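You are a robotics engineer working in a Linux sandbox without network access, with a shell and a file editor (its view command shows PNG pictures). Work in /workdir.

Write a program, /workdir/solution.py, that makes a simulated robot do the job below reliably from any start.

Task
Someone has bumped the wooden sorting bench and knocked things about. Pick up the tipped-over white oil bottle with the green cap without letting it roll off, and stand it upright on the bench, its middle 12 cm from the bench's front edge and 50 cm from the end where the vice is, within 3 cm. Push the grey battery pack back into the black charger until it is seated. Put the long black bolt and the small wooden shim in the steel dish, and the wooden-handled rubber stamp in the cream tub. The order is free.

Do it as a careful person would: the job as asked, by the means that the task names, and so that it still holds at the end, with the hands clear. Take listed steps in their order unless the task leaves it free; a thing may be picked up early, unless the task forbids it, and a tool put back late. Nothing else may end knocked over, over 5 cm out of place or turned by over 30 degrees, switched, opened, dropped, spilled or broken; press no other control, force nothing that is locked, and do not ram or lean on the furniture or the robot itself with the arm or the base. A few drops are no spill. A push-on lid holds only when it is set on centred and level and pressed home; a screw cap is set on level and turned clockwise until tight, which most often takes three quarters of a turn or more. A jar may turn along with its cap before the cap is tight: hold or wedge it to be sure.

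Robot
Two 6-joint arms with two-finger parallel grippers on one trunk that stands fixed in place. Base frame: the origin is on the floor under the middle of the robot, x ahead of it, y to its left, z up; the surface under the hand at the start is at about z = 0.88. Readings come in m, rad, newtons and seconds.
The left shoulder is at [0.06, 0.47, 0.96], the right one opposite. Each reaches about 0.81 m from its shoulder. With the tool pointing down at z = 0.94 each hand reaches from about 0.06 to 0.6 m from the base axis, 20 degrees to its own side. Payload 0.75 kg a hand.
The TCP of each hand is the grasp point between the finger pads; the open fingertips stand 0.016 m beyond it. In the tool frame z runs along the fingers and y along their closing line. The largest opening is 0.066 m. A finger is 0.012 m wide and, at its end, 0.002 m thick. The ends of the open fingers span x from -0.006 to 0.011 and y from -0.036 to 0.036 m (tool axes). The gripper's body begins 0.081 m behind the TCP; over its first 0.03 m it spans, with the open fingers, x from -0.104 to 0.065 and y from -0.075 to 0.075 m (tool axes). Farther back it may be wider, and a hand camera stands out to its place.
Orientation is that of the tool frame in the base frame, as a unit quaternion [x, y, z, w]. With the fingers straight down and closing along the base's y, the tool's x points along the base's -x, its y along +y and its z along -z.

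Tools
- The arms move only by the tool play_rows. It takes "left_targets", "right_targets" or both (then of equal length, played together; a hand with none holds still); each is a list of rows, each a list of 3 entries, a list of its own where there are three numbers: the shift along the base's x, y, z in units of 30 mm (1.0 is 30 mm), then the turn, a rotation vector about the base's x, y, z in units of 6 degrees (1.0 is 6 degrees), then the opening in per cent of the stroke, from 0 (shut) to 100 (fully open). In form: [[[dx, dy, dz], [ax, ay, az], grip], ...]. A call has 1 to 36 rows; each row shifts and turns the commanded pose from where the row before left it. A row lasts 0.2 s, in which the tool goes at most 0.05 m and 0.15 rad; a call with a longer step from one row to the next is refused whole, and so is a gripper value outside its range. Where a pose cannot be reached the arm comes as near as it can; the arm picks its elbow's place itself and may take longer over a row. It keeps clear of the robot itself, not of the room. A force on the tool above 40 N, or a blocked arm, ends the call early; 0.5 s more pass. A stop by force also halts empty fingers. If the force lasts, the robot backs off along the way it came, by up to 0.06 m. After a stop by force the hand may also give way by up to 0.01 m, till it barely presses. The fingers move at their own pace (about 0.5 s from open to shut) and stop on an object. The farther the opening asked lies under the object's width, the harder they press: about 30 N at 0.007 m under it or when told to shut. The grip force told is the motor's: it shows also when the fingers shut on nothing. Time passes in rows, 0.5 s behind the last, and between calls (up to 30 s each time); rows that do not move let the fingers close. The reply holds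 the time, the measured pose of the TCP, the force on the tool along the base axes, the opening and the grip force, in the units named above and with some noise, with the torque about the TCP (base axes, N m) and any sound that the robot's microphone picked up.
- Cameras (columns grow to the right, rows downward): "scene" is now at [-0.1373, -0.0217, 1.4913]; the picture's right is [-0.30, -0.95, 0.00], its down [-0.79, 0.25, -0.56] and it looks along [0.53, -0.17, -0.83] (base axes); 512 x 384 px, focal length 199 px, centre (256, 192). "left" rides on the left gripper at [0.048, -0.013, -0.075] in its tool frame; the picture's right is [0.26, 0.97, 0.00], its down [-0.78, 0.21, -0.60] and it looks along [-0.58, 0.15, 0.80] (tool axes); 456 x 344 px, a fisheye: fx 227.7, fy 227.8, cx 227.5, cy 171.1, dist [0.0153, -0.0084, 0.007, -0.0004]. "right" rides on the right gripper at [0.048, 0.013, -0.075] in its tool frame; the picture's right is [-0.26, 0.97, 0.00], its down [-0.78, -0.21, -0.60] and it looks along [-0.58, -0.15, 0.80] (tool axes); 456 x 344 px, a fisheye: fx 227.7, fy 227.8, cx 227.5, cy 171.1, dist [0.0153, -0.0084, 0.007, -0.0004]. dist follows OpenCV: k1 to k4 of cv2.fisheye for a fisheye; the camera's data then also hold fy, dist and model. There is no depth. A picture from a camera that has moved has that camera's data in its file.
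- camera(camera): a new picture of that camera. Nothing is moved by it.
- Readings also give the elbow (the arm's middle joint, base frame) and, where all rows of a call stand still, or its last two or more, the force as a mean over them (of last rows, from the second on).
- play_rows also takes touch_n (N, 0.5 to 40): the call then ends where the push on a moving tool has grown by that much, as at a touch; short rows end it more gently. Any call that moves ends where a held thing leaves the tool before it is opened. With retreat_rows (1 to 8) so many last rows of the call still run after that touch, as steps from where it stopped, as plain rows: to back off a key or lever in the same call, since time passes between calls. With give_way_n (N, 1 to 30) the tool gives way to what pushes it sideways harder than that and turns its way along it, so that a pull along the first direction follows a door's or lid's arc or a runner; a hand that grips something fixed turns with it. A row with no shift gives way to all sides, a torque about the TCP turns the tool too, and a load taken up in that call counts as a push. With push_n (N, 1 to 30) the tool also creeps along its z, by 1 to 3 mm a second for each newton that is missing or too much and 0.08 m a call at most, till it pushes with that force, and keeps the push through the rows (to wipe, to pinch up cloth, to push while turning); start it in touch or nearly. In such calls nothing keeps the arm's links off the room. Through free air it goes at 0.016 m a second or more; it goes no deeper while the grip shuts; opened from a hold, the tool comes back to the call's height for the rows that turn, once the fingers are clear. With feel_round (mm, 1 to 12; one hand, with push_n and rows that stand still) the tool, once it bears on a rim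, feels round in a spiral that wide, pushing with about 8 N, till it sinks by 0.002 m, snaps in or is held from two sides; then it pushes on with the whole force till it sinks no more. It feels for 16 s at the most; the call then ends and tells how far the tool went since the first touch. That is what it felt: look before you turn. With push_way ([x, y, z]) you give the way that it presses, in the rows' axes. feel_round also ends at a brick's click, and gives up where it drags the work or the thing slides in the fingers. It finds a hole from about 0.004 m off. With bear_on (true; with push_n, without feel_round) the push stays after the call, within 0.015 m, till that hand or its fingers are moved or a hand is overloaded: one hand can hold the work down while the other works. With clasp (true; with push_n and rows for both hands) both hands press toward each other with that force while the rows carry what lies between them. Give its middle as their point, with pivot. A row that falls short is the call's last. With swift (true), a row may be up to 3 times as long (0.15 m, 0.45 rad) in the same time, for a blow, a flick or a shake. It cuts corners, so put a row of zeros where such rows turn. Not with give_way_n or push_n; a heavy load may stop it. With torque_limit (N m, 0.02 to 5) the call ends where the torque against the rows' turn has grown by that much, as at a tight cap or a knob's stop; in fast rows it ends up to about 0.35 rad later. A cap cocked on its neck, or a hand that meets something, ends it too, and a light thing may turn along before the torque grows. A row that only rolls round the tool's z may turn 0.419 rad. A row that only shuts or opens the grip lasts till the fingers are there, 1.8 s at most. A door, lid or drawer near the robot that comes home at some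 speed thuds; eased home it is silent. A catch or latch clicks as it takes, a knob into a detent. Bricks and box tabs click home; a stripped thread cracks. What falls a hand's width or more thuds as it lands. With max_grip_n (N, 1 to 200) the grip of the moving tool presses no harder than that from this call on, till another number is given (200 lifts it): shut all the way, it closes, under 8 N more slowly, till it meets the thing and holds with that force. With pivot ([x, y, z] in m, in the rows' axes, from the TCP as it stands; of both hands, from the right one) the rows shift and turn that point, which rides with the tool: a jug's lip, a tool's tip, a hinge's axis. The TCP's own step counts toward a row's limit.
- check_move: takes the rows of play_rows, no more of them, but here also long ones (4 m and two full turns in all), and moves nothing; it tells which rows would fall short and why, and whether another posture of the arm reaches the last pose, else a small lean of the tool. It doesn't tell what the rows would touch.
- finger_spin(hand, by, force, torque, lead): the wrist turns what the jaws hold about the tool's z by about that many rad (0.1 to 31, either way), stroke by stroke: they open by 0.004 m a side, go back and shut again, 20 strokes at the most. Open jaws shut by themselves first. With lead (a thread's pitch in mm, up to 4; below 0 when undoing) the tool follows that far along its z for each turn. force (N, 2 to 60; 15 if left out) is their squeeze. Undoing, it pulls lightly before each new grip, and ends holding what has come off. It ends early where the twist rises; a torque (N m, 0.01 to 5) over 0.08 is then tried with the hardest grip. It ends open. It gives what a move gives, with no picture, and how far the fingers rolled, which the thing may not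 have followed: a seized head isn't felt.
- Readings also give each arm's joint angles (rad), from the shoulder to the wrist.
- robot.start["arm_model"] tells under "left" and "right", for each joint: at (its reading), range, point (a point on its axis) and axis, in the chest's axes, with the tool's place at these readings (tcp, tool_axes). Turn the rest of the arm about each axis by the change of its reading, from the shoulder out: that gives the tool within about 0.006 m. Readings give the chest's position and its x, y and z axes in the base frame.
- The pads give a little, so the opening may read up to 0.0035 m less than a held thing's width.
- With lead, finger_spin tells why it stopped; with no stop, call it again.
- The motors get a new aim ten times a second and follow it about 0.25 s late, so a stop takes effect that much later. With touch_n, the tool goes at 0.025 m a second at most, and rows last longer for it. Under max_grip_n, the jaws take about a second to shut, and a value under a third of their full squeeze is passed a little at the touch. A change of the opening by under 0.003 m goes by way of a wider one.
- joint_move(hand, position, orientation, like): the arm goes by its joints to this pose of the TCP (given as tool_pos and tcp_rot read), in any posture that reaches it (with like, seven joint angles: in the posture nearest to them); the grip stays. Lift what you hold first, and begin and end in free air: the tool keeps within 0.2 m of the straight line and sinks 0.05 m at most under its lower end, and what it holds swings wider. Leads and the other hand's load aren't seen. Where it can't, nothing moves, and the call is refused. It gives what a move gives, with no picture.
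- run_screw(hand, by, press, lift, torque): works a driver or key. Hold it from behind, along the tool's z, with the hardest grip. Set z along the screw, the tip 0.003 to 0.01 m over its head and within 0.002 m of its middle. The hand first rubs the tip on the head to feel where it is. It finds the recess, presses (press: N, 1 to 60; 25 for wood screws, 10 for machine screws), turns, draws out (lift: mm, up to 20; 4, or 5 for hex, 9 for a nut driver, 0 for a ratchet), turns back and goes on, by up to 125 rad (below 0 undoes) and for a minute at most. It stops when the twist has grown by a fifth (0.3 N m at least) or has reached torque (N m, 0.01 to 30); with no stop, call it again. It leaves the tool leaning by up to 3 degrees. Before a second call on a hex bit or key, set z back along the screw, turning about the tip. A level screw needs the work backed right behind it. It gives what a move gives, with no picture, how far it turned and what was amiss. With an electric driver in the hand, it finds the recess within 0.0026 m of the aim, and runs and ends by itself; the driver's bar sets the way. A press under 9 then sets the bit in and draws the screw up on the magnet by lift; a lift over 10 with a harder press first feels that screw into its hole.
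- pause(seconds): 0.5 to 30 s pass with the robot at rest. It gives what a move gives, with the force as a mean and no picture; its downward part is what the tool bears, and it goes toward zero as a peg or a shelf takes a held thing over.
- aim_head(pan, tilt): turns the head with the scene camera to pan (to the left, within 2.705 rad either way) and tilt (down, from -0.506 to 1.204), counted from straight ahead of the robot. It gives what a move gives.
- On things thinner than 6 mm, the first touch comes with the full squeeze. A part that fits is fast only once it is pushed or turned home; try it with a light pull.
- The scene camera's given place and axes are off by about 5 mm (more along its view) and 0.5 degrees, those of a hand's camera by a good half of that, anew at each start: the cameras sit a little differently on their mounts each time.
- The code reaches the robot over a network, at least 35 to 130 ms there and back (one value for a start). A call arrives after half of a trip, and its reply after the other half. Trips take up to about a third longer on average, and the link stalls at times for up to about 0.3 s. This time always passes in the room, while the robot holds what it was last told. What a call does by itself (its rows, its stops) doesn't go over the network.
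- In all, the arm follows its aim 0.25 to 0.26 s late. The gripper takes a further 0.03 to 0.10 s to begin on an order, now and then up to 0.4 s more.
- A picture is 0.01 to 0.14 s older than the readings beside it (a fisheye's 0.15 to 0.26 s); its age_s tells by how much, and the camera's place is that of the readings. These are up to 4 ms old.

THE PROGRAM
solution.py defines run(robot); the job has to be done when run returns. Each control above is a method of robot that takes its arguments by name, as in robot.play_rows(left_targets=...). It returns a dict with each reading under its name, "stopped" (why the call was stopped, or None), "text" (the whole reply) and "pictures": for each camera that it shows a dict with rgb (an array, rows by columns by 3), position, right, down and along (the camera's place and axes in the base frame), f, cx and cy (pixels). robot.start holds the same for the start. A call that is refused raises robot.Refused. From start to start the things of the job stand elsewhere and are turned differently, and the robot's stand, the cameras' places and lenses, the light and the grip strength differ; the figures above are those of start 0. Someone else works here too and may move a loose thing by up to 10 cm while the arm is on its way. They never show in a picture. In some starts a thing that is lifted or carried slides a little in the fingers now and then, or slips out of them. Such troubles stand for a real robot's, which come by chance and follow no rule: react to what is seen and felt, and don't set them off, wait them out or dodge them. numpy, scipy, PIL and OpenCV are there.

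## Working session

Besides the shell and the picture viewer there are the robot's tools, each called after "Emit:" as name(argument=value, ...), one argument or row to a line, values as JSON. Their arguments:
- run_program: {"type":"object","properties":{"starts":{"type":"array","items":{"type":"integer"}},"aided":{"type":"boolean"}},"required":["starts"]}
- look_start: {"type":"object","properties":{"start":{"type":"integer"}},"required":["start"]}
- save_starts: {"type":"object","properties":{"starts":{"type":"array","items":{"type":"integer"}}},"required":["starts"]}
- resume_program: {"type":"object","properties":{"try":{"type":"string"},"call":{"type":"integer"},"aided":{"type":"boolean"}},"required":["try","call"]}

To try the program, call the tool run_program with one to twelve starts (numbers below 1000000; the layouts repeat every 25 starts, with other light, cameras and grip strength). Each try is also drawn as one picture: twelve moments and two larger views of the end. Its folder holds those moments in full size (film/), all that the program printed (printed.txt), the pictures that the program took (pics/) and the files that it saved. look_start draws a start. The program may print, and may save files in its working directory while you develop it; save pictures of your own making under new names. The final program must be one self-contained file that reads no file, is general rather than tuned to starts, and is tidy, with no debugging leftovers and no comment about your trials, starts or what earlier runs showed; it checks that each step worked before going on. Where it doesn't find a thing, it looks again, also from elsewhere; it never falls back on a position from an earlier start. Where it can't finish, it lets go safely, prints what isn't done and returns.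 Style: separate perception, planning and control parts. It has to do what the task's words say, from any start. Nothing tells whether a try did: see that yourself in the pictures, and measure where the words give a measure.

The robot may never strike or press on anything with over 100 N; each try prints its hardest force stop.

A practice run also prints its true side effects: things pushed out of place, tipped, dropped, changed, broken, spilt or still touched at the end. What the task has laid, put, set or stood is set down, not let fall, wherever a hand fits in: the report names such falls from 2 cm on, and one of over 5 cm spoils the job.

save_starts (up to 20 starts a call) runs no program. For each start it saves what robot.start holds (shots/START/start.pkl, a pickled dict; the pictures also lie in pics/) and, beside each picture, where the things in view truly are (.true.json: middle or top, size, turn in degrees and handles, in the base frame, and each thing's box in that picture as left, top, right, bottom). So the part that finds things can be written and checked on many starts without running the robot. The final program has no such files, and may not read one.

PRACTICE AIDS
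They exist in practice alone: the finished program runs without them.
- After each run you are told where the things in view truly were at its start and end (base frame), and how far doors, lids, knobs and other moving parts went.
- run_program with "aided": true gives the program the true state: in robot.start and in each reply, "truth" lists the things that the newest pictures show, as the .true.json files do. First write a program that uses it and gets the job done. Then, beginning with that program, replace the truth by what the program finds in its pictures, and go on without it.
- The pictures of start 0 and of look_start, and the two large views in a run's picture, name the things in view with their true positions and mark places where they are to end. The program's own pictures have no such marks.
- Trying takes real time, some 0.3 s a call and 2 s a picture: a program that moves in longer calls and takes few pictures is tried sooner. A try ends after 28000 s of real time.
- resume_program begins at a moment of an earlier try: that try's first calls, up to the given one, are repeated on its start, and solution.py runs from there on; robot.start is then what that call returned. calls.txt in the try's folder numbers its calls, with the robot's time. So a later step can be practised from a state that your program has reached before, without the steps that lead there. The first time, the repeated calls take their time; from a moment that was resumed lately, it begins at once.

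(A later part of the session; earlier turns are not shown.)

```bash
cd /workdir; cat src/p5_control.py; sed -n 1,290p src/p6_job.py
```

```text
# ======================================================================================
# Control
# ======================================================================================


class Setback(Exception):
    """A step cannot go on as planned; the message tells what was seen or felt."""


class Arm:
    """Moves one arm along paths of joint readings, works its fingers and takes its pictures.

    Friction leaves each joint a dead band round its aim, and weight shifts that band. The arm leads each joint by
    half the band in the way that it is to turn, takes the lead back on arrival and learns the rest from the readings.
    """

    ROW_SHIFT, ROW_TURN, ROWS_PER_CALL = 0.03, np.radians(6), 36
    STRETCHED = 0.8

    def __init__(self, robot, side):
        self.robot, self.side = robot, side
        self.kin = Kinematics(side, robot.start)
        self.lens = Camera(robot.start['pictures'][side], np.eye(4))
        self.woods = []
        self.opening, self.held = MAX_GAP, None
        self.correction, self.snaps = np.zeros(6), 0
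        self._note(robot.start)
        self.aim, self.aim_known = self.q.copy(), np.ones(6, bool)

    def _note(self, reply):
        self.reply = reply
        self.q = self.kin.read(reply)
        self.gap = max(reply[self.side + '_finger_gap'], 0.0)
        self.snaps += any(line.startswith('heard') and ('snap' in line or 'click' in line)
                          for line in reply['text'].splitlines())

    @property
    def tool(self):
        """Where the tool is, by the readings and the latest picture."""
        return nudged(self.kin.tool(self.q), self.correction)

    @property
    def load(self):
        return self.held and self.held.points

    def posture(self, goal):
        return self.kin.joints(nudged(goal, -self.correction), LONGEST_REACH)

    def _aim_for(self, q, lead):
        """The aim that leaves the joints at q; lead is 1 for one that turns up, -1 down and 0 for one at rest."""
        elbow, wrist, tool = self.kin.links(q)
        out, forearm, lever = length((wrist + tool[:3, 3])[:2] / 2), unit(wrist - elbow), np.cross(UP, tool[:3, Z])
        sag = [0, 3.19 * out - 0.12, 0.37, 0.51 * lever @ forearm,
               0.31 * lever @ unit(np.cross(forearm, tool[:3, Z])), 0]
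        return q + np.radians(lead * [0.14, 0.32 + 1.6 * out, 0.49, 0.13, 0.21, 0.24] - sag)

    def play(self, steps):
        """Play steps of the commanded pose; returns why the robot stopped, or None."""
        grip = float(np.clip(100 * self.opening / MAX_GAP, 0, 100))
        rows = [[(s[:3] / self.ROW_SHIFT).tolist(), (s[3:] / self.ROW_TURN).tolist(), grip] for s in steps]
        for i in range(0, len(rows), self.ROWS_PER_CALL):
            try:
                self._note(self.robot.play_rows(**{self.side + '_targets': rows[i:i + self.ROWS_PER_CALL]}))
                trouble = self.reply['stopped']
            except self.robot.Refused as refusal:
                trouble = str(refusal)
            if trouble:
                self.aim, self.aim_known = self.q.copy(), np.zeros(6, bool)
                return trouble
        return None

    def _timed(self, path, pace):
        """The path cut into rows that start and end gently and go at most pace each."""
        places = self.kin.nominal(path)
        steps = difference(places[1:], places[:-1])
        cost = np.max([length(steps[:, :3]), 0.3 * length(steps[:, 3:]), 0.4 * np.abs(np.diff(path[:, 2]))], 0)
        way = np.r_[0, np.cumsum(cost + 1e-9)]
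        count = int(way[-1] / pace) + 1
        speed = np.r_[1, np.full(count, 2), 1] if count > 1 else np.ones(1)
        marks = np.r_[0, np.cumsum(speed)] / speed.sum() * way[-1]
        return np.stack([np.interp(marks, way, joint) for joint in path.T], -1)

    def _drive(self, path, pace):
        """Play a path once; returns why the robot stopped, or None, and the joints' leads at the end."""
        path = self._timed(np.vstack([self.q, path]), pace)
        lead, aims = np.zeros(6), [self.aim]
        for a, b in zip(path, path[1:]):
            lead = np.clip(lead + (b - a) / 0.001, -1, 1)
            aim = self._aim_for(b, lead)
            step = difference(self.kin.nominal(aim), self.kin.nominal(aims[-1]))
            parts = int(max(length(step[:3]) / 0.045, length(step[3:]) / 0.135)) + 1
            aims += list(np.linspace(aims[-1], aim, parts + 1)[1:])
        self.aim = self._aim_for(path[-1], np.zeros(6))
        places = self.kin.nominal(np.array(aims + aims[-1:] * 2 + [self.aim]))
        return self.play(difference(places[1:], places[:-1])), lead

    def follow(self, path, pace=0.012, contact=False):
        """Go along a path of joint readings. With contact the arm is expected to be held up on the way.

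        In a nearly straight arm the shoulder's friction alone reads as a force that stops it, so there it goes on.
        """
        path, start = np.asarray(path), self.q
        if not np.isfinite(path).all():
            raise Setback('the arm cannot reach there')
        for _ in range(4):
            stopped, lead = self._drive(path, pace)
            if not stopped or 'force on the tool' not in stopped or self.q[2] > self.STRETCHED:
                break
            path = path[min(np.argmin(length(path - self.q)) + 1, len(path) - 1):]
        if stopped:
            raise Setback('the arm stopped: ' + stopped)
        if not contact:
            miss, driven = self.q - path[-1], np.abs(lead) > 0.99
            trust = np.where(self.aim_known & (np.abs(miss) < 0.015), 0.5, 1.0)
            self.aim = self.aim + miss * trust * driven
            self.aim_known |= driven & (np.ptp(np.vstack([start, path]), axis=0) > 0.03)

    def step_to(self, goal, point=Gripper.PAD, contact=False):
        """One small move to a pose, minding a point of the tool most.

        The shoulder sticks hardest, so the other joints do it wherever that leans the tool only a little.
        """
        offset, weights = pose(p=point), np.array([1 / 0.3 / MM] * 3 + [1 / 0.01] * 3)
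        miss = difference(goal @ offset, self.tool @ offset)
        here = self.kin.tool(self.q) @ offset
        slope = difference(self.kin.tool(self.q + 1e-5 * np.eye(6)) @ offset, here).T / 1e-5
        step = np.linalg.lstsq(slope * weights[:, None] * [1, 0, 1, 1, 1, 1], miss * weights, rcond=1e-6)[0]
        goal_q = self.q + step if length(miss[3:] - slope[3:] @ step) < 0.02 else self.posture(goal)
        if not self.kin.freedom(goal_q) > -0.08:
            raise Setback('the arm cannot reach there')
        self.follow([goal_q], contact=contact)

    def settle(self, goal, point=Gripper.PAD, tolerance=1.0 * MM, tries=4):
        """Close in on a nearby pose until a point of the tool is within the tolerance."""
        former = np.inf
        for _ in range(tries):
            miss = difference(goal @ pose(p=point), self.tool @ pose(p=point))
            if length(miss[:3]) < tolerance and length(miss[3:]) < 0.025:
                return
            if length(miss[:3]) > max(0.011, 0.7 * former):
                self.relax()
                raise Setback('something holds the hand up')
            former = length(miss[:3])
            self.step_to(goal, point)

    def sink_to(self, goal):
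        """Come down the last bit to a pose, aiming a little deeper while friction holds the arm above it."""
        deeper = 0.0
        for _ in range(3):
            self.step_to(shifted(goal, -deeper * UP), contact=True)
            short = (self.tool - goal)[Z, 3]
            if short < 1.2 * MM:
                return
            deeper += min(short, 3.5 * MM)

    def relax(self):
        """Stop pushing, and stay where the arm is."""
        self.follow([self.q], contact=True)

    def set_opening(self, opening):
        opening = min(opening, MAX_GAP)
        if abs(opening - self.opening) > MM:
            self.opening = opening
            self.play(np.zeros((1, 6)))

    def picture(self):
        picture = self.robot.camera(camera=self.side)['pictures'][self.side]
        view = View(picture, self.kin, self.q, self.gap, self.woods)
        self.woods.append(view.wood_rgb)
        return view
# ======================================================================================
# The job
# ======================================================================================

BENCH_MIDDLE = np.array([0.25, -0.5, 0])


def upright(world, name):
    """Whether a box is on its base, if perhaps propped up by its cord."""
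    return world.poses[name][Z, Z] > 0.8


class Task:
    """Bringing one thing to where it belongs; target names the thing that takes it, if there is one."""

    LOOKS_AT_TARGET, MAY_RELAY = 2, True

    def __init__(self, text, name, target=None):
        self.text, self.name, self.target = text, name, target
        self.tries = 0

    def ready(self, world):
        return all(name in world.poses for name in (self.name, self.target) if name)

    def complete(self, world):
        return self.ready(world) and self.done(world)

    def perform(self, worker, arm, plan):
        worker.pick(arm, plan)
        worker.set_down(arm, self.goals, self.target)


class PutIn(Task):
    def goals(self, world):
        return goals_inside(world, self.name, self.target)

    def done(self, world):
        return world.holder(self.name, world.poses[self.name]) == self.target


class Stand(Task):
    SPOT = np.array([0.12, -0.50, 0])

    def goals(self, world):
        return goals_standing(world, self.name, apply(world.bench, self.SPOT))

    def done(self, world):
        off = world.middle(self.name) - apply(world.bench, self.SPOT)
        return world.poses[self.name][Z, Z] > 0.99 and length(off[:2]) < 0.023


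class Roll(Task):
    """Rolling the charger over; place is where it lay on its side before it was first touched.

    It is never lifted: its cord would twist it in the fingers, and the battery's latch does not bear its weight.
    It settles by itself, so it is sought afresh.
    """

    MAY_RELAY = False

    def __init__(self, text, name, place=None):
        super().__init__(text, name)
        self.place = place

    def perform(self, worker, arm, plan):
        goals = self.goals(worker.world)
        worker.grip(arm, plan)
        if self.place is None:
            self.place = goals.start
        worker.roll(arm, goals, plan.goal)
        worker.seek_afresh(self.name)


class SetRight(Roll):
    def goals(self, world):
        return goals_righted(world, self.name)

    def done(self, world):
        return upright(world, self.name)


class LayBack(Roll):
    def goals(self, world):
        return goals_laid_back(world, self.name, self.place)

    def done(self, world):
        offs = [difference(world.poses[self.name] @ point, self.place @ point)
                for point in pose(p=[0 * UP, 0.024 * UP])]
        return all(length(off[:3]) < 0.04 and length(off[3:]) < 0.42 for off in offs)


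class Seat(Task):
    LOOKS_AT_TARGET = 3
    snapped = False

    def ready(self, world):
        return super().ready(world) and upright(world, self.target)

    def goals(self, world):
        return goals_seated(world, self.target)

    def perform(self, worker, arm, plan):
        self.snapped = False
        worker.pick(arm, plan)
        self.snapped = worker.seat(arm, self.goals, self.target)

    def done(self, world):
        """The pictures must show it seated; once the latch has been heard, they need not be so exact."""
        place = inverse(world.poses[self.target]) @ world.poses[self.name]
        aside, above = (10 * MM, 6 * MM) if self.snapped else (5 * MM, 2.5 * MM)
        return place[Z, Z] > 0.97 and length(place[:2, 3] - SEAT[:2]) < aside and place[Z, 3] < SEAT[Z] + above


class Agenda:
    """The tasks of the job. A charger found on its side is set on its base for the battery, and then laid back."""

    def __init__(self):
        self.seat, self.righting = Seat('the battery seated in the charger', 'battery', 'charger'), None
        self.tasks = [PutIn('the bolt in the dish', 'bolt', 'dish'), PutIn('the shim in the dish', 'shim', 'dish'),
                      PutIn('the stamp in the tub', 'stamp', 'tub'), self.seat,
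                      Stand('the bottle upright at its place', 'bottle')]

    def things(self):
        return list(dict.fromkeys(name for task in self.tasks for name in (task.name, task.target) if name))

    def revise(self, tracker):
        world = tracker.world
        if self.righting is None and 'charger' in world.poses and not upright(world, 'charger'):
            self.righting = SetRight('the charger on its base', 'charger')
            self.tasks.append(self.righting)
        if self.righting and self.righting.place is not None and self.seat.complete(world):
            tracker.join('loaded charger', 'charger', 'battery')
            self.tasks = [task for task in self.tasks if task not in (self.seat, self.righting)]
            self.tasks.append(LayBack('the charger laid back as it was found', 'loaded charger', self.righting.place))


class Worker:
    """Looks, plans and moves, step by step, and checks each step before the next."""

    MOST_TRIES, MOST_STEPS = 8, 45

    def __init__(self, robot):
        self.robot, self.rng = robot, np.random.default_rng(1)
        self.arms = {side: Arm(robot, side) for side in ('left', 'right')}
        self.kinematics = [arm.kin for arm in self.arms.values()]
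        self.calibration = Calibration(self.kinematics)
        self.world = self.tracker = None
        self.sought = set()

    # Moving about

    def floor(self):
        """How high to keep over the bench: missing things may stand anywhere."""
        return max([MODELS[name].tallest for name in self.world.lost], default=0.0)

    def travel(self, arm, q, floor=0.0):
        path, room = route(self.world, arm.kin, arm.q, q, arm.gap, arm.load, max(floor, self.floor()))
        if room < 3 * MM:
            raise Setback('there is no free way')
        arm.correction = np.zeros(6)
        arm.follow(path, 0.022 if arm.held else 0.035)

    def rise(self, arm, height, way=UP):
        arm.follow(raised(arm.kin, arm.q, np.linspace(0, height, 6)[1:], way))

    def descend(self, arm, goal, short, way=UP):
        """From above a pose of the tool, come down until it is a little short of it."""
        height = max((arm.tool - goal)[:3, 3] @ way, short)
        path = raised(arm.kin, arm.posture(goal), np.linspace(height, short, 6), way)
        arm.follow(path, 0.01)

    def park(self, arm):
        rest = arm.kin.joints(pose(attitude(0.9 * arm.kin.sign, 0), [0.2, 0.66 * arm.kin.sign, 1.16]))
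        if np.abs(arm.q - rest).max() > 0.2:
            if self.world:
                self.travel(arm, rest, 0.13)
            else:
                arm.follow(np.linspace(arm.q, rest, 20), 0.04)

    def employ(self, side):
        """An arm to work with; the other one gets out of the way."""
        self.park(self.arms['left' if side == 'right' else 'right'])
        return self.arms[side]

    # Looking

    def look(self, arm, focus=None):
        view = arm.picture()
        if arm.held:
            arm.held = fit_held(arm.held, view, self.world.bodies())
            view.hide(arm.load)
        self.calibration.register(view)
        arm.correction = difference(view.tool, arm.kin.tool(arm.q))
        self.tracker.watch(view, focus)
        return view

    def tour(self, arm, postures, floor, look):
        """Pictures from those of the postures that the arm gets to."""
        views = []
        for q in postures:
            try:
                self.travel(arm, q, floor)
                views.append(look(arm))
            except Setback as setback:
                self.check_hold(arm)
                print(f'A look is left out: {setback}.')
        return views

    def sweep(self, look):
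        """Pictures of the whole bench with both hands."""
        views = []
        for side, count in (('left', 9), ('right', 11)):
            arm = self.employ(side)
            arm.set_opening(MAX_GAP)
            views += self.tour(arm, survey_postures(self.world, arm, count, self.rng), 0.12, look)
        return views

    def survey(self, names):
        """Find the bench, calibrate the arms and find the things."""
        for arm in self.arms.values():
            self.park(arm)
        for pan, tilt in ((-0.05, 0.8), (0.15, 0.9), (-0.25, 0.7)):
            self.robot.aim_head(pan=pan, tilt=tilt)
            rough = rough_bench(self.robot.camera(camera='scene')['pictures']['scene'])
            if rough is not None:
                break
        else:
            raise Setback('the bench is not in sight')
        self.world, views = World(rough), []
        for _ in range(3):
            views += self.sweep(Arm.picture)
            bench = measure_bench(views, rough) if self.calibration.solve(views) > 0.6 else None
            if bench is not None:
                break
        else:
            raise Setback('the edges of the bench cannot be measured')
        self.world = World(bench)
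        self.world.lost = dict.fromkeys(names, apply(bench, BENCH_MIDDLE))
        self.tracker = Tracker(self.world)
        self.tracker.search(views)

    def nearest_arm(self, point):
        busy = [arm for arm in self.arms.values() if arm.held]
        return busy[0] if busy else self.employ(min(self.kinematics, key=lambda kin: length(kin.shoulder - point)).side)

    def seek(self):
        """Find what is missing: first round where it was, then, with free hands, on the whole bench.

        A hand that holds something looks only once for each missing thing.
        """
        holding = any(arm.held for arm in self.arms.values())
        for name in list(self.world.lost):
            if name in self.world.lost and not (holding and name in self.sought):
                around = self.world.lost[name] * [1, 1, 0] + BENCH_Z * UP
                arm = self.nearest_arm(around)
                if not arm.held:
                    arm.set_opening(MAX_GAP)
                postures = lookouts(self.world, arm, around + disc(0.1, 0.033), name, 4, self.floor(), self.rng)
                views = self.tour(arm, postures, 0.0, self.look)
                if views:
                    self.tracker.search(views, around)
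        self.sought = set(self.world.lost) if holding else set()
        if holding:
            return
        for _ in range(2):
            if self.world.lost:
                self.tracker.search(self.sweep(self.look))
        self.world.lost.clear()

    def seek_afresh(self, name):
        self.tracker.lose(name, self.world.middle(name))
        self.seek()

    def look_at(self, arm, name, count, focus=None):
        """Pictures of a thing from close by and from several sides."""
        points = apply(self.world.poses[name], thinned(MODELS[name].hull, 0.025))
        postures = lookouts(self.world, arm, points, name, count, 0.03, self.rng)
        return self.tour(arm, postures, 0.03, lambda arm: self.look(arm, focus))

    def inspect(self, arm, name, count=2):
        """Measure a thing with an empty hand's camera."""
        arm.set_opening(MAX_GAP)
        views = self.look_at(arm, name, count)
        if views and name in self.world.poses:
            self.tracker.confirm(name, views)
        self.check_world()

    def check_world(self):
        if self.world.lost:
            raise Setback('the ' + ' and the '.join(self.world.lost) + ' is not where it was')
```

```bash
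cd /workdir; sed -n 290,600p src/p6_job.py
```

```text
            raise Setback('the ' + ' and the '.join(self.world.lost) + ' is not where it was')

    def check_hold(self, arm):
        if arm.held and arm.gap < 0.3 * arm.held.width:
            name = arm.held.name
            self.tracker.lose(name, apply(arm.tool, arm.load.mean(0)))
            arm.held = None
            raise Setback(f'the {name} is no longer between the fingers')

    # Handling

    def grip(self, arm, plan):
        name, planned = plan.held.name, self.world.poses[plan.held.name]

        def grasp():
            self.look(arm, name)
            self.check_world()
            if MODELS[name].apart(planned, self.world.poses[name]) > 5 * MM:
                raise Setback(f'the {name} has moved')
            return self.world.poses[name] @ inverse(plan.held.place)

        arm.set_opening(plan.opening)
        goal = planned @ inverse(plan.held.place)
        way = way_out(goal)
        self.travel(arm, raised(arm.kin, arm.kin.joints(goal), HOVER, way))
        self.descend(arm, grasp(), 4 * MM, way)
        goal = grasp()
        arm.settle(shifted(goal, 3 * MM * way), tolerance=1.5 * MM)
        arm.sink_to(goal)
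        arm.set_opening(0.0)
        if not max(plan.held.width - 5 * MM, MM) < arm.gap < plan.held.width + 3 * MM:
            gap = arm.gap
            arm.set_opening(plan.opening)
            raise Setback(f'the fingers shut to {gap / MM:.0f} mm on the {name}')
        off = difference(inverse(arm.tool) @ self.world.poses[name], plan.held.place)
        arm.held = replace(plan.held, place=nudged(plan.held.place, off * [1, 0, 1, 0, 0, 0]))
        self.tracker.forget(name)

    def pick(self, arm, plan):
        self.grip(arm, plan)
        self.rise(arm, 0.022)
        self.look(arm)

    def roll(self, arm, goals, place):
        """Take the held thing to one of its goals without lifting it off the bench, and let go."""
        try:
            held = arm.held
            path = arm.posture(goals.tools(held, arm.tool @ held.place, place))
            if arm.kin.freedom(path).min() < -0.08 or \
                    self.world.room(arm.kin, path, arm.gap).min() < -Gripper.BODY_MARGIN:
                raise Setback(f'there is no room to roll the {held.name}')
            arm.follow(path[:-1], 0.006, contact=True)
            arm.set_opening(held.width + RELEASE_MARGIN / 2)
            arm.follow(path[-1:], 0.006, contact=True)
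        finally:
            self.release(arm, HOVER)

    def carry(self, arm, make_goals, target):
        """Bring the held thing over the best of its goals as the pictures now show them; returns goals and pose."""
        near, target_shown = None, target is None
        for _ in range(10):
            self.check_hold(arm)
            self.seek()
            if target and target not in self.world.poses:
                raise Setback(f'the {target} is not found')
            goals = make_goals(self.world)
            plan = plan_release(self.world, arm.kin, arm.held, goals, near=near)
            if plan is None:
                raise Setback(f'there is no way to put the {arm.held.name} there')
            near = arm.kin.joints(plan.goal @ inverse(arm.held.place))
            above = raised(arm.kin, near, goals.rise, goals.way(plan.goal))
            off = difference(arm.kin.tool(above), arm.tool)
            if length(off[:3]) < 0.008 and length(off[3:]) < 0.08:
                return goals, plan.goal
            self.travel(arm, above)
            known = self.world.poses.get(target)
            self.look(arm, target)
            if not target_shown and self.world.poses.get(target, 0) is known:
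                self.look_at(arm, target, 1, target)
            target_shown = True
        raise Setback('the hand does not come to rest over the place')

    def release(self, arm, height, way=UP):
        self.check_hold(arm)
        held, arm.held = arm.held, None
        self.tracker.note(held.name, arm.tool @ held.place)
        arm.set_opening(max(held.width, arm.gap) + RELEASE_MARGIN)
        if abs(arm.tool[Z, Y]) > 0.6:  # one finger is under the thing
            self.rise(arm, 0.04, -arm.tool[:3, Z])
        self.rise(arm, max(height, HOVER), way)

    def set_down(self, arm, make_goals, target=None):
        for _ in range(3):
            goals, place = self.carry(arm, make_goals, target)
            held, goal, way = arm.held, place @ inverse(arm.held.place), goals.way(place)
            self.descend(arm, goal, 4 * MM, way)
            if not target:
                self.look(arm)
            if MODELS[held.name].apart(held.place, arm.held.place) < 4 * MM:
                break
            self.rise(arm, goals.rise, way)
        else:
            raise Setback(f'the {held.name} keeps shifting in the fingers')
        arm.settle(shifted(goal, 3 * MM * UP), tolerance=2 * MM)
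        arm.step_to(shifted(goal, -MM * UP), contact=True)
        self.release(arm, goals.rise, way)
        if not target:
            self.tracker.note(held.name, place)

    def enter_socket(self, arm, charger, seat):
        """Try the held thing's foot on the socket, each time at the likeliest place left, until it goes in.

        Returns the tool's pose for the seat, or None if something has gone out of place and has to be sought first.
        """
        offsets = disc(7 * MM, 0.5 * MM)
        chances = np.exp(-length(offsets) / (2 * MM))
        for misses in range(6):
            self.look(arm, charger)
            self.check_hold(arm)
            if set(self.world.lost) - self.sought:
                return None
            if misses and arm.held.doubtful:
                raise Setback(f'the {arm.held.name} does not sit in the fingers as it should')
            if apply(inverse(arm.held.place), Gripper.PAD)[Z] > 2 * MODELS[arm.held.name].half[Z] + MM:
                raise Setback(f'the {arm.held.name} has slid to the fingertips')
            socket, foot = self.world.poses[charger] @ seat, arm.held.place[:3, 3]

            def over(height):
                spot = offsets[np.argmax(chances)] + (SOCKET_DEPTH + height) * UP
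                return socket @ pose(p=spot) @ inverse(arm.held.place)

            arm.settle(over(4 * MM), foot, 0.7 * MM)
            arm.step_to(over(-2 * MM), foot, contact=True)
            touched = apply(inverse(socket) @ arm.tool, foot)
            for depth in (7 * MM, 12 * MM):
                arm.step_to(over(-depth), foot, contact=True)
            landed = apply(inverse(socket) @ arm.tool, foot)
            if landed[Z] < SOCKET_DEPTH - 6 * MM:
                return socket @ pose(p=landed * [1, 1, 0]) @ inverse(arm.held.place)
            arm.follow([arm.posture(over(7 * MM))], 0.005)
            for tried in (touched, landed):
                chances *= 1 - 0.55 * np.exp(-(length(offsets - tried * [1, 1, 0]) / (1.4 * MM)) ** 2)
        raise Setback('the socket is not felt where it is seen')

    def push_home(self, arm, goal, way):
        """Push on past a goal, harder each time, until something snaps; returns whether it did."""
        snaps = arm.snaps
        for beyond in (-7, 4, 12, 20, 30):
            arm.follow([arm.posture(shifted(goal, -beyond * MM * way))], 0.006, contact=True)
            if beyond > 0 and arm.snaps > snaps:
                break
        arm.relax()
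        return arm.snaps > snaps

    def seat(self, arm, make_goals, charger):
        """Put the held thing into the socket and let go; returns whether it was heard to snap in."""
        pushes = 0
        for _ in range(5):
            goals, place = self.carry(arm, make_goals, charger)
            way = goals.way(place)
            self.descend(arm, place @ inverse(arm.held.place), SOCKET_DEPTH + 7 * MM, way)
            goal = self.enter_socket(arm, charger, inverse(self.world.poses[charger]) @ place)
            snapped = goal is not None and self.push_home(arm, goal, way)
            pushes += goal is not None
            if not snapped and pushes == 3:
                self.look(arm)
            height = max((arm.tool @ arm.held.place - place)[:3, 3] @ way, 0)
            if snapped or pushes == 3 and height < 3 * MM and not arm.held.doubtful:
                self.release(arm, HOVER, way)
                return snapped
            self.rise(arm, max(goals.rise - height, 0.01), way)
        raise Setback(f'the {arm.held.name} does not snap in')

    # Choosing and doing the tasks

    def plan(self, task):
        """The best way to do a task, and whether it only leads to a spot from which to take the thing up again."""
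        goals = task.goals(self.world)
        if not len(goals.costs):
            return None, False
        direct = plan_transfer(self.world, self.kinematics, task.name, goals)
        if direct and direct.cost < GOOD_PLAN or not task.MAY_RELAY:
            return direct, False
        bound = direct.cost - 2 if direct else np.inf
        relay = plan_relay(self.world, self.kinematics, task.name, goals, bound, self.rng)
        return relay or direct, relay is not None

    def choose(self, tasks):
        """The first task with a good plan, or else the one with the best."""
        best = None, None, None
        for task in tasks:
            plan, relay = self.plan(task)
            if plan and (best[1] is None or plan.cost < best[1].cost):
                best = task, plan, relay
            if plan and (plan.cost < GOOD_PLAN or tight_only(self.world, plan)):
                return task, plan, relay
        return best

    def attempt(self, task, plan, relay):
        arm = self.employ(plan.kin.side)
        if task.target and not relay:
            self.inspect(arm, task.target, task.LOOKS_AT_TARGET)
        self.inspect(arm, task.name)
        if task.done(self.world):
            return
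        plan, relay = self.plan(task)
        if plan is None:
            raise Setback('no grasp leads there')
        arm = self.employ(plan.kin.side)
        if relay:
            self.pick(arm, plan)
            self.set_down(arm, lambda world: goals_near(world, task.name, plan.goal))
        else:
            task.perform(self, arm, plan)
            if task.name in self.world.poses:
                self.inspect(arm, task.name)

    def lift_clear(self, arm):
        low = BENCH_Z + 0.11 - arm.tool[Z, 3]
        if low > 0.01:
            self.rise(arm, min(low, HOVER), UP if arm.held else way_out(arm.tool))

    def put_aside(self, arm):
        """Set what is held on a free spot; failing that, lower it onto what lies below and let go."""
        name, here = arm.held.name, arm.tool[:3, 3]
        try:
            self.set_down(arm, lambda world: goals_free(world, name, here, 2))
        except Setback:
            self.check_hold(arm)
            if arm.held:
                path = raised(arm.kin, arm.q, np.arange(0, -0.3, -3 * MM))
                free = self.world.room(arm.kin, np.nan_to_num(path), arm.gap, arm.load) > 0
                arm.follow(path[:max(np.argmin(free & (arm.kin.freedom(path) > -0.08)), 1)], contact=True)
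                self.release(arm, HOVER)

    def free_hands(self):
        """Lift the hands clear and put down what they hold."""
        for arm in self.arms.values():
            for _ in range(3):
                try:
                    self.check_hold(arm)
                    if arm.held and self.world.holder(arm.held.name, arm.tool @ arm.held.place) == 'charger':
                        self.release(arm, HOVER)  # it may have latched
                    self.lift_clear(arm)
                    if arm.held:
                        self.put_aside(arm)
                    break
                except Setback as setback:
                    print(f'While freeing the {arm.side} hand: {setback}.')

    def step(self, agenda):
        """Find what is missing and make one attempt at a task; returns whether there was one to make."""
        if any(arm.held for arm in self.arms.values()):
            raise Setback('a hand is not free yet')
        self.seek()
        agenda.revise(self.tracker)
        left = [task for task in agenda.tasks if task.ready(self.world) and not task.done(self.world)]
        task, plan, relay = self.choose([task for task in left if task.tries < self.MOST_TRIES])
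        if task:
            task.tries += 1
            self.attempt(task, plan, relay)
        return task is not None

    def doubt(self, agenda):
        """Take the things of the tasks that are left to be missing, so that they are sought and measured again."""
        left = [task for task in agenda.tasks if not task.complete(self.world) and task.tries < self.MOST_TRIES]
        for name in {name for task in left for name in (task.name, task.target) if name}:
            known = name in self.world.poses
            self.tracker.lose(name, self.world.middle(name) if known else apply(self.world.bench, BENCH_MIDDLE))
        return bool(left)

    def work(self, agenda):
        self.survey(agenda.things())
        last_looks = 2
        for _ in range(self.MOST_STEPS):
            try:
                if not self.step(agenda):
                    if not (last_looks and self.doubt(agenda)):
                        return
                    last_looks -= 1
            except Setback as setback:
                print(f'Starting the step afresh: {setback}.')
                self.free_hands()

    def withdraw(self):
        self.free_hands()
        for arm in self.arms.values():
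            try:
                self.park(arm)
            except Setback as setback:
                print(f'The {arm.side} hand stays where it is: {setback}.')


def run(robot):
    worker, agenda = Worker(robot), Agenda()
    try:
        worker.work(agenda)
    except Exception as trouble:
        print(f'Stopped early: {trouble!r}.')
    worker.withdraw()
    for task in agenda.tasks:
        if not (worker.world and task.complete(worker.world)):
            print(f'Not done: {task.text}.')
```

```bash
cd /workdir; cat dev/log.py | head -120; cat dev/inject.py; grep -v "look #\|held .* score" runs/030_start319/trace.txt | cut -c1-220 | head -90
```

```text
import pickle as _pickle, time as _time, traceback as _tb
LOG=[]; VIEWS=[]; TRUTH={}; _out=open('trace.txt','w'); _T0=_time.time(); CALLS=[0]
def say(*a):
    print(*a,file=_out,flush=True)
class _Robot:
    def __init__(s,r): s._r=r; s.t=0
    def __getattr__(s,k):
        f=getattr(s._r,k)
        if k in('start','Refused'): return f
        def g(**kw):
            r=f(**kw); CALLS[0]+=1; s.t=r.get('t',s.t)
            if 'truth' in r and k=='camera': TRUTH.update({t['name']:t for t in r['truth']}); s.truth=r['truth']
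            extra=[l for l in r['text'].split('\n') if l and not any(l.startswith(p) for p in('t:','left_','right_','chest','head','left j','right j'))] if k!='camera' else []
            extra=[e[:60] for e in extra if not e.startswith(('stops so far','stopped in'))]
            if r.get('stopped') or extra: say('   <%d %s> %s | %s'%(CALLS[0],k,r.get('stopped'),extra))
            return r
        return g
def _wrap():
    f0=Arm.follow; p0=Arm.picture
    def follow(self,path,*a,**k):
        b=dict(kind='follow',side=self.side,q0=self.q.copy(),aim0=self.aim.copy(),path=np.atleast_2d(path).copy(),k=k,held=self.held and self.held.name)
        try: return f0(self,path,*a,**k)
        finally:
            b.update(q=self.q.copy(),aim=self.aim.copy(),call=CALLS[0],reply={k:v for k,v in self.reply.items() if k not in('pictures','text','arm_model','truth')}); LOG.append(b)
    def picture(self):
        v=p0(self); VIEWS.append(v); LOG.append(dict(kind='pic',side=self.side,q=v.q.copy(),gap=v.gap,rgb=v.rgb,t=self.reply['t'],call=CALLS[0],truth=getattr(self.robot,'truth',None),held0=self.held and (self.held.name,self.held.place,self.held.width))); return v
    Arm.follow=follow; Arm.picture=picture
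    def traced(cls,name,show=None):
        f=getattr(cls,name)
        def g(self,*a,**k):
            say('[%d t=%.0f] %s'%(CALLS[0],RB.t,name),*[x for x in a if isinstance(x,str)],*[x.side for x in a if isinstance(x,Arm)])
            r=f(self,*a,**k)
            if show: show(self,r,*a)
            return r
        setattr(cls,name,g)
    for n in('survey','inspect','grip','roll','carry','release','free_hands','seat','put_aside','push_home'): traced(Worker,n)
    st0=Arm.step_to
    def step_to(self,goal,point=Gripper.PAD,contact=False):
        st0(self,goal,point,contact); w=WORKER.world
        if contact and self.held and point is not Gripper.PAD and 'charger' in w.poses: say('   probe',((apply(inverse(w.poses['charger'])@self.tool,point)-SEAT)*1e3).round(1))
    Arm.step_to=step_to
    def plan(self,r,task):
        p,relay=r
        if p:
            a=self.world.poses[task.name]@inverse(p.held.place); b=p.goal@inverse(p.held.place)
            say('   plan',task.name,p.kin.side,'RELAY'*relay,'cost %.1f tilt %.0f %.0f q2 %.2f %.2f open %.0f'%(p.cost,np.degrees(np.arccos(-a[2,2])),np.degrees(np.arccos(-b[2,2])),p.kin.joints(a)[2],p.kin.joints(b)[2],p.opening*1e3))
        else: say('   plan',task.name,'NONE')
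    traced(Worker,'plan',plan)
    l0=Worker.look
    def look(self,arm,focus=None):
        before=dict(self.world.poses); h=arm.held; v=l0(self,arm,focus); L=[l for l in LOG if l['kind']=='pic'][-1]
        L.update(poses=dict(self.world.poses),focus=focus,held=arm.held and (arm.held.name,arm.held.place,arm.held.width))
        s='   look #%d corr %s'%(len(VIEWS)-1,(arm.correction*1e3).round(1))
        for n,p in before.items():
            if n not in self.world.poses: s+=' LOST '+n
            elif self.world.poses[n] is not p: s+=' %s %.1f (%.2f)'%(n,MODELS[n].apart(p,self.world.poses[n])*1e3,agreement(MODELS[n],self.world.poses[n],[v],self.world.bodies([n])))
            elif n==focus: s+=' %s unchanged'%n
        say(s); return v
    Worker.look=look
    h0=fit_held
    def fh(held,view,others):
        r=h0(held,view,others); m=pose(p=MODELS[held.name].middle); say('   held',held.name,'score %.2f'%agreement(MODELS[held.name],view.tool@r.place,[view],others),'' if r.place is held.place else ('SLID',(difference(r.place@m,held.place@m)*1e3).round(1).tolist()),'gap %.1f'%(view.gap*1e3)); return r
    globals()['fit_held']=fh
    c0=Tracker.confirm
    def confirm(self,name,views):
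        p=self.world.poses[name]; c0(self,name,views); w=self.world
        say('   confirm',name,'LOST' if name in w.lost else '%.1f mm score %.2f'%(MODELS[name].apart(p,w.poses[name])*1e3,agreement(MODELS[name],w.poses[name],views,w.bodies([name]))))
    Tracker.confirm=confirm
    s0=Tracker.search
    def search(self,views,around=None):
        lost=list(self.world.lost); s0(self,views,around); w=self.world
        say('   search',len(views),around is None,{n:None if n in w.lost else (w.middle(n).round(3).tolist(),round(agreement(MODELS[n],w.poses[n],best_views(MODELS[n],w.poses[n],views,w.bodies([n]),7),w.bodies([n])),2)) for n in lost})
    Tracker.search=search
    w0=Worker.__init__
    def init(self,robot): w0(self,robot); globals()['WORKER']=self
    Worker.__init__=init
np.set_printoptions(suppress=True,linewidth=200)
_wrap(); _run=run; _print=print
def print(*a,**k):
    if 'file' not in k: _print('!!',*a,file=_out,flush=True)
    if a and str(a[0]).startswith('Stopped early'): say(_tb.format_exc())
    if not(a and str(a[0]).startswith('   >>')): _print(*a,**k)
def run(robot):
    global RB
    RB=_Robot(robot)
    try: _run(RB)
    except BaseException: say(_tb.format_exc()); raise
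    finally:
        for l,v in zip([l for l in LOG if l['kind']=='pic'],VIEWS): l['pose']=v.pose; l['error']=v.kin.error
        say('calls',CALLS[0],'pics',len(VIEWS),'real %.0f'%(_time.time()-_T0),'t',RB.t)
        _pickle.dump(dict(start=robot.start,log=LOG,TT=TRUTH,bench=WORKER.world and WORKER.world.bench,poses=WORKER.world and WORKER.world.poses),open('log.pkl','wb'))
# practice only: let carried things fall now and then, to exercise the recovery
import random as _random
_DROPS={n:_random.choice([1,1,1,0]) for n in ('bottle','stamp','shim','bolt','battery')}; _play=Arm.play
def _dropping(self,steps):
    n=self.held and self.held.name
    if _DROPS.get(n) and self.opening==0 and len(steps)>=6 and not WORKER.world.holder(n,self.tool@self.held.place):
        for k in range(2,len(steps)-3):
            if length(steps[k][:3])>0.004 and _random.random()<0.06:
                _DROPS[n]-=1; t=_play(self,steps[:k])
                if t: return t
                say('   INJECT drop',n,'at',(apply(self.tool,self.load.mean(0))*1e3).round(0),'height %.0f'%((apply(self.tool,self.load)[:,2].min()-BENCH_Z)*1e3))
                self.opening=min(self.held.width+0.012,MAX_GAP); _play(self,steps[k:k+2]); _play(self,np.zeros((2,6))); self.opening=0.0; _play(self,np.zeros((3,6)))
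                self.aim,self.aim_known=self.q.copy(),np.zeros(6,bool)
                return 'INJECTED: the held thing left the tool'
    return _play(self,steps)
Arm.play=_dropping
[0 t=0] survey
   search 20 True {'bolt': ([0.48, 0.14, 0.884], 0.88), 'dish': ([0.667, 0.107, 0.902], 0.57), 'shim': ([0.455, 0.033, 0.89], 0.74), 'stamp': ([0.445, -0.124, 0.918], 0.54), 'tub': ([0.476, 0.235, 0.909], 0.73), 'battery
[45 t=105] plan
   plan bolt left  cost 3.3 tilt 15 42 q2 1.41 0.90 open 17
[46 t=142] inspect dish left
   confirm dish 0.8 mm score 0.59
[50 t=152] inspect bolt left
   confirm bolt 0.2 mm score 0.90
[54 t=161] plan
   plan bolt left  cost 3.6 tilt 30 43 q2 1.64 0.84 open 17
[54 t=161] grip left
[64 t=180] carry dish left
   INJECT drop bolt at [529. 123. 933.] height 47
!! Starting the step afresh: the arm stopped: INJECTED: the held thing left the tool.
[68 t=185] free_hands
!! While freeing the left hand: the bolt is no longer between the fingers.
   search 4 False {'bolt': ([0.507, 0.127, 0.885], 0.87)}
[78 t=209] plan
   plan bolt left  cost 2.8 tilt 20 47 q2 1.33 0.85 open 27
[78 t=209] inspect dish left
   confirm dish 0.3 mm score 0.55
[82 t=218] inspect bolt left
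   confirm bolt 0.2 mm score 0.90
[86 t=226] plan
   plan bolt left  cost 2.4 tilt 15 42 q2 1.19 0.97 open 27
[86 t=226] grip left
[96 t=240] carry dish left
[100 t=248] release left
[102 t=253] inspect bolt left
   confirm bolt 26.7 mm score 0.84
[107 t=262] plan
   plan shim left  cost 4.7 tilt 40 47 q2 0.68 0.91 open 34
[107 t=262] inspect dish left
   confirm dish 0.5 mm score 0.57
[111 t=272] inspect shim left
   confirm shim 0.3 mm score 0.55
[115 t=281] plan
   plan shim left  cost 4.6 tilt 40 47 q2 0.69 0.91 open 34
[115 t=281] grip left
[125 t=300] carry dish left
[131 t=322] release left
[133 t=326] inspect shim left
   confirm shim 36.2 mm score 0.55
[138 t=338] plan
   plan stamp left  cost 1.2 tilt 50 50 q2 0.93 2.02 open 53
[138 t=338] inspect tub left
   confirm tub 1.7 mm score 0.77
[142 t=347] inspect stamp left
   confirm stamp 2.0 mm score 0.58
[146 t=357] plan
   plan stamp left  cost 1.3 tilt 50 50 q2 0.95 1.90 open 53
[146 t=357] grip left
   <158 play_rows> stopped in row 7 (left hand): the held thing left the tool; the commanded pose is now the measured one | []
!! Starting the step afresh: the arm stopped: stopped in row 7 (left hand): the held thing left the tool; the commanded pose is now the measured one.
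[158 t=379] free_hands
!! While freeing the left hand: the stamp is no longer between the fingers.
   search 4 False {'stamp': ([0.441, -0.12, 0.918], 0.55)}
[169 t=411] plan
   plan stamp left  cost 1.2 tilt 45 45 q2 0.84 1.30 open 53
[170 t=420] inspect tub left
   confirm tub 0.9 mm score 0.77
[175 t=431] inspect stamp left
   confirm stamp 0.4 mm score 0.57
[179 t=439] plan
   plan stamp left  cost 1.2 tilt 45 45 q2 0.84 1.30 open 53
[179 t=439] grip left
   INJECT drop stamp at [ 440. -120.  915.] height 7
!! Starting the step afresh: the arm stopped: INJECTED: the held thing left the tool.
[191 t=457] free_hands
!! While freeing the left hand: the stamp is no longer between the fingers.
   search 4 False {'stamp': ([0.44, -0.125, 0.918], 0.57)}
[202 t=486] plan
   plan stamp left  cost 1.2 tilt 50 50 q2 0.95 2.02 open 53
[203 t=495] inspect tub left
   confirm tub 1.6 mm score 0.70
[208 t=506] inspect stamp left
   confirm stamp 1.0 mm score 0.51
[212 t=516] plan
   plan stamp left  cost 1.3 tilt 45 45 q2 0.85 1.98 open 53
[212 t=516] grip left
[226 t=541] carry tub left
[230 t=552] release left
[232 t=557] inspect stamp left
   confirm stamp 1.8 mm score 0.67
[237 t=565] plan
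   plan battery left RELAY cost 2.1 tilt 20 20 q2 1.62 0.91 open 66
[237 t=565] inspect battery left
   confirm battery 0.4 mm score 0.85
[241 t=576] plan
   plan battery left RELAY cost 2.2 tilt 25 25 q2 0.97 0.94 open 66
```

```bash
cd /workdir; for f in runs/0[1-3]*/trace.txt; do if grep -q "stopped in row.*held thing left" $f; then echo "== $f"; grep -v "look #\|held .* score" $f | grep -B3 -A2 "^   <.*held thing left" | cut -c1-170 | grep -v "Starting the step"; fi; done | head -120
```

```text
== runs/016_start15/trace.txt
   plan bottle right  cost 1.0 tilt 45 45 q2 1.91 1.66 open 66
[406 t=846] pick right
[415 t=862] carry right
   <416 play_rows> stopped in row 8 (right hand): the held thing left the tool; the commanded pose is now the measured one | []
[416 t=865] free_hands
== runs/019_start54/trace.txt
   plan charger right  cost 3.8 tilt 45 65 q2 1.59 0.91 open 66
[202 t=471] grip right
[211 t=489] carry right
   <212 play_rows> stopped in row 11 (right hand): the held thing left the tool; the commanded pose is now the measured one | []
[212 t=493] free_hands
--
[260 t=610] plan
   plan charger right  cost 3.7 tilt 45 66 q2 1.44 0.93 open 66
[260 t=610] grip right
   <271 play_rows> stopped in row 7 (right hand): the held thing left the tool; the commanded pose is now the measured one | []
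[271 t=633] free_hands
== runs/024_start229/trace.txt
   plan stamp right  cost 0.1 tilt 15 14 q2 2.18 0.98 open 53
[134 t=331] grip right
[144 t=350] carry tub right
   <145 play_rows> stopped in row 8 (right hand): the held thing left the tool; the commanded pose is now the measured one | []
[145 t=353] free_hands
--
   plan bottle right  cost 1.0 tilt 45 45 q2 2.24 1.59 open 66
[199 t=491] grip right
[208 t=507] carry right
   <209 play_rows> stopped in row 16 (right hand): the held thing left the tool; the commanded pose is now the measured one | []
[209 t=511] free_hands
--
   plan bottle right  cost 1.0 tilt 45 45 q2 1.82 1.59 open 66
[223 t=542] grip right
[232 t=559] carry right
   <239 play_rows> stopped in row 6 (right hand): the held thing left the tool; the commanded pose is now the measured one | []
[239 t=578] free_hands
== runs/029_start305/trace.txt
   plan stamp left  cost 2.9 tilt 30 59 q2 1.07 1.74 open 43
[209 t=589] grip left
[221 t=612] carry tub left
   <222 play_rows> stopped in row 20 (left hand): the held thing left the tool; the commanded pose is now the measured one | []
[222 t=617] free_hands
== runs/030_start319/trace.txt
[146 t=357] plan
   plan stamp left  cost 1.3 tilt 50 50 q2 0.95 1.90 open 53
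[146 t=357] grip left
   <158 play_rows> stopped in row 7 (left hand): the held thing left the tool; the commanded pose is now the measured one | []
[158 t=379] free_hands
```

```bash
cd /workdir; grep -v "look #\|held .* score" runs/030_start320/trace.txt | cut -c1-260 | grep -n "bolt\|!!" | head -50; cat runs/030_start320/printed.txt | tail
```

```text
2:   search 20 True {'bolt': ([0.478, -0.056, 0.884], 0.84), 'dish': ([0.672, -0.104, 0.902], 0.53), 'shim': ([0.482, -0.216, 0.89], 0.65), 'stamp': ([0.445, -0.32, 0.918], 0.54), 'tub': ([0.488, 0.07, 0.909], 0.7), 'battery': ([0.386, -0.071, 0.906], 0.7), 'cha
4:   plan bolt right  cost 3.2 tilt 20 47 q2 0.97 0.83 open 27
7:[49 t=138] inspect bolt right
8:   confirm bolt 0.2 mm score 0.80
10:   plan bolt right  cost 2.7 tilt 20 47 q2 0.92 0.91 open 27
13:   INJECT drop bolt at [637. -84. 946.] height 54
14:!! Starting the step afresh: the arm stopped: INJECTED: the held thing left the tool.
16:!! While freeing the right hand: the bolt is no longer between the fingers.
17:   search 4 False {'bolt': ([0.521, 0.015, 0.896], 0.55)}
19:   plan bolt right  cost 2.8 tilt 40 39 q2 0.90 0.87 open 27
22:[83 t=220] inspect bolt right
23:   confirm bolt 58.1 mm score 0.41
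25:   plan bolt right  cost 9.9 tilt 40 48 q2 0.90 0.90 open 17
27:!! Starting the step afresh: the bolt is not where it was.
29:   search 4 False {'bolt': None}
30:   search 20 True {'bolt': None}
31:   search 20 True {'bolt': None}
87:!! Starting the step afresh: the arm stopped: INJECTED: the held thing left the tool.
89:!! While freeing the right hand: the bottle is no longer between the fingers.
102:   search 4 False {'bolt': None, 'dish': ([0.673, -0.103, 0.902], 0.46)}
103:   search 20 True {'bolt': None}
104:   search 20 True {'bolt': None}
105:   search 4 False {'bolt': None, 'dish': ([0.672, -0.103, 0.902], 0.48)}
106:   search 20 True {'bolt': None}
107:   search 20 True {'bolt': None}
109:!! Not done: the bolt in the dish.
Starting the step afresh: the arm stopped: INJECTED: the held thing left the tool.
While freeing the right hand: the bolt is no longer between the fingers.
Starting the step afresh: the bolt is not where it was.
Starting the step afresh: the arm stopped: INJECTED: the held thing left the tool.
While freeing the right hand: the bottle is no longer between the fingers.
Not done: the bolt in the dish.
```

```bash
cd /workdir; sed -n 1,75p runs/030_start320/trace.txt | cut -c1-200; cat dev/pics.py
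```

```text
[0 t=0] survey
   search 20 True {'bolt': ([0.478, -0.056, 0.884], 0.84), 'dish': ([0.672, -0.104, 0.902], 0.53), 'shim': ([0.482, -0.216, 0.89], 0.65), 'stamp': ([0.445, -0.32, 0.918], 0.54), 'tub': ([0.488, 0.07, 
[45 t=102] plan
   plan bolt right  cost 3.2 tilt 20 47 q2 0.97 0.83 open 27
[45 t=102] inspect dish right
   look #20 corr [-0.4 -1.1  0.9 -0.9 -0.8 -1.5]
   look #21 corr [ 0.3 -0.8 -0.   0.4 -1.6  1.2]
   confirm dish 1.0 mm score 0.54
[49 t=138] inspect bolt right
   look #22 corr [ 0.3  0.  -0.3  0.1 -1.4  0.6]
   look #23 corr [-0.  -0.5 -0.3 -3.  -0.7 -1.2]
   confirm bolt 0.2 mm score 0.80
[53 t=147] plan
   plan bolt right  cost 2.7 tilt 20 47 q2 0.92 0.91 open 27
[53 t=147] grip right
   look #24 corr [-0.1 -0.   0.1  0.5 -3.1  0.5] bolt 0.3 (0.89)
   look #25 corr [ 0.6 -0.9 -0.5  1.2 -1.9 -1.6] bolt 0.2 (0.80)
   held bolt score 0.73  gap 4.0
   look #26 corr [-0.   0.2  0.4  4.1 -1.5  0.5]
[64 t=168] carry dish right
   INJECT drop bolt at [637. -84. 946.] height 54
!! Starting the step afresh: the arm stopped: INJECTED: the held thing left the tool.
[69 t=187] free_hands
!! While freeing the right hand: the bolt is no longer between the fingers.
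   look #27 corr [ 0.1 -1.   0.3  0.2 -0.3 -0.3]
   look #28 corr [ 0.5 -1.4 -0.1  0.3  0.  -0.4]
   look #29 corr [ 0.3  0.1 -0.4  0.5 -1.7 -0.2]
   look #30 corr [ 0.3 -0.7 -0.  -1.3 -1.4 -1. ]
   search 4 False {'bolt': ([0.521, 0.015, 0.896], 0.55)}
[79 t=208] plan
   plan bolt right  cost 2.8 tilt 40 39 q2 0.90 0.87 open 27
[79 t=208] inspect dish right
   look #31 corr [-0.  -0.   0.6  0.4 -1.5  0.3]
   look #32 corr [-0.1 -0.5 -0.2  0.2  0.3  2.2]
   confirm dish 1.1 mm score 0.54
[83 t=220] inspect bolt right
   look #33 corr [-0.  -0.6 -0.1 -0.6  1.1  2.4]
   look #34 corr [ 0.3 -0.2 -0.7 -2.7 -0.8 -0.4]
   confirm bolt 58.1 mm score 0.41
[87 t=229] plan
   plan bolt right  cost 9.9 tilt 40 48 q2 0.90 0.90 open 17
[87 t=229] grip right
   look #35 corr [ 0.3 -0.4  1.  -0.8 -0.1 -1.2] LOST bolt
!! Starting the step afresh: the bolt is not where it was.
[90 t=238] free_hands
   look #36 corr [ 0.7  0.2  0.3  1.6 -0.4  2.3]
   look #37 corr [-0.1 -0.5  1.7 -0.5 -2.9 -0.3]
   look #38 corr [ 0.2  0.4 -0.   2.1 -0.5  1.6]
   look #39 corr [-0.5 -0.4  0.6 -1.5  1.8 -2.7]
   search 4 False {'bolt': None}
   look #40 corr [ 0.  -0.3 -0.6  0.8  1.2  1.6]
   look #41 corr [ 0.2  0.7  0.2  1.7 -1.6  2.7]
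   look #42 corr [-0.4 -0.3 -0.9 -0.3  3.3 -1.4]
   look #43 corr [-0.2 -0.1 -0.9 -0.3  1.6 -0.1]
   look #44 corr [-0.7 -0.8  0.6 -1.3 -1.2  0.3]
   look #45 corr [ 0.6 -0.5  0.1 -0.1 -1.6 -0.3]
   look #46 corr [-0.4  0.2  0.6 -0.1 -1.7  0.5]
   look #47 corr [ 0.6  0.2  0.8 -0.8 -2.   2.7]
   look #48 corr [-0.1 -0.1  0.2  2.3  0.1  0.6]
   look #49 corr [-0.6 -0.1 -0.1  1.4 -0.4  0.5]
   look #50 corr [-0.6  0.3 -0.6  2.2  0.4  0.9]
   look #51 corr [-0.3  0.1 -0.7  1.7  1.2  0.3]
   look #52 corr [ 0.  -0.3  0.3  2.1 -2.4  0.4]
   look #53 corr [-0.5 -0.1 -0.4 -1.2 -0.1  0.5]
   look #54 corr [-0.2  0.  -0.7 -2.3  0.5 -0. ]
   look #55 corr [ 0.6 -0.3  0.8  0.5  0.6 -1. ]
   look #56 corr [ 0.3 -0.5 -0.2 -1.7 -0.8  0.3]
   look #57 corr [ 0.3 -0.6 -0.4  0.8 -0.8 -1.8]
   look #58 corr [-0.3  0.1  0.6  1.9 -0.7  1.3]
   look #59 corr [-0.1 -0.2  0.1 -0.1 -1.4  1.1]
   search 20 True {'bolt': None}
   look #60 corr [-0.  -0.2  0.7  1.5 -0.9  0.7]
   look #61 corr [ 0.1  0.3  0.5  0.8  1.2 -0.2]
   look #62 corr [ 0.2  0.3  0.5 -0.5 -0.4  2.3]
   look #63 corr [ 0.2 -0.1  0.1 -1.9 -1.2  2.1]
import sys,glob,cv2,numpy as np
d=sys.argv[1]; F=sorted(f for f in glob.glob(f'runs/{d}/pics/*.png') if 'scene' not in f and '/000_' not in f)
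idx=[int(i) for i in sys.argv[2].split(',')]; k=float(sys.argv[3]) if len(sys.argv)>3 else 0.7; c=int(sys.argv[4]) if len(sys.argv)>4 else 4
ims=[]
for i in idx:
    im=cv2.resize(cv2.imread(F[i]),None,fx=k,fy=k,interpolation=cv2.INTER_AREA); cv2.putText(im,'%d %s'%(i,F[i].split('/')[-1][:-4]),(3,14),0,0.45,(0,255,255),1); ims.append(im)
while len(ims)%c: ims.append(ims[0]*0)
cv2.imwrite('tmp/s.png',np.vstack([np.hstack(ims[i:i+c]) for i in range(0,len(ims),c)])); print(len(F))
```

```bash
cd /workdir; python3 dev/pics.py 030_start320 27,28,29,30,31,32,33,34,35 0.9 3
```

```text
218
```

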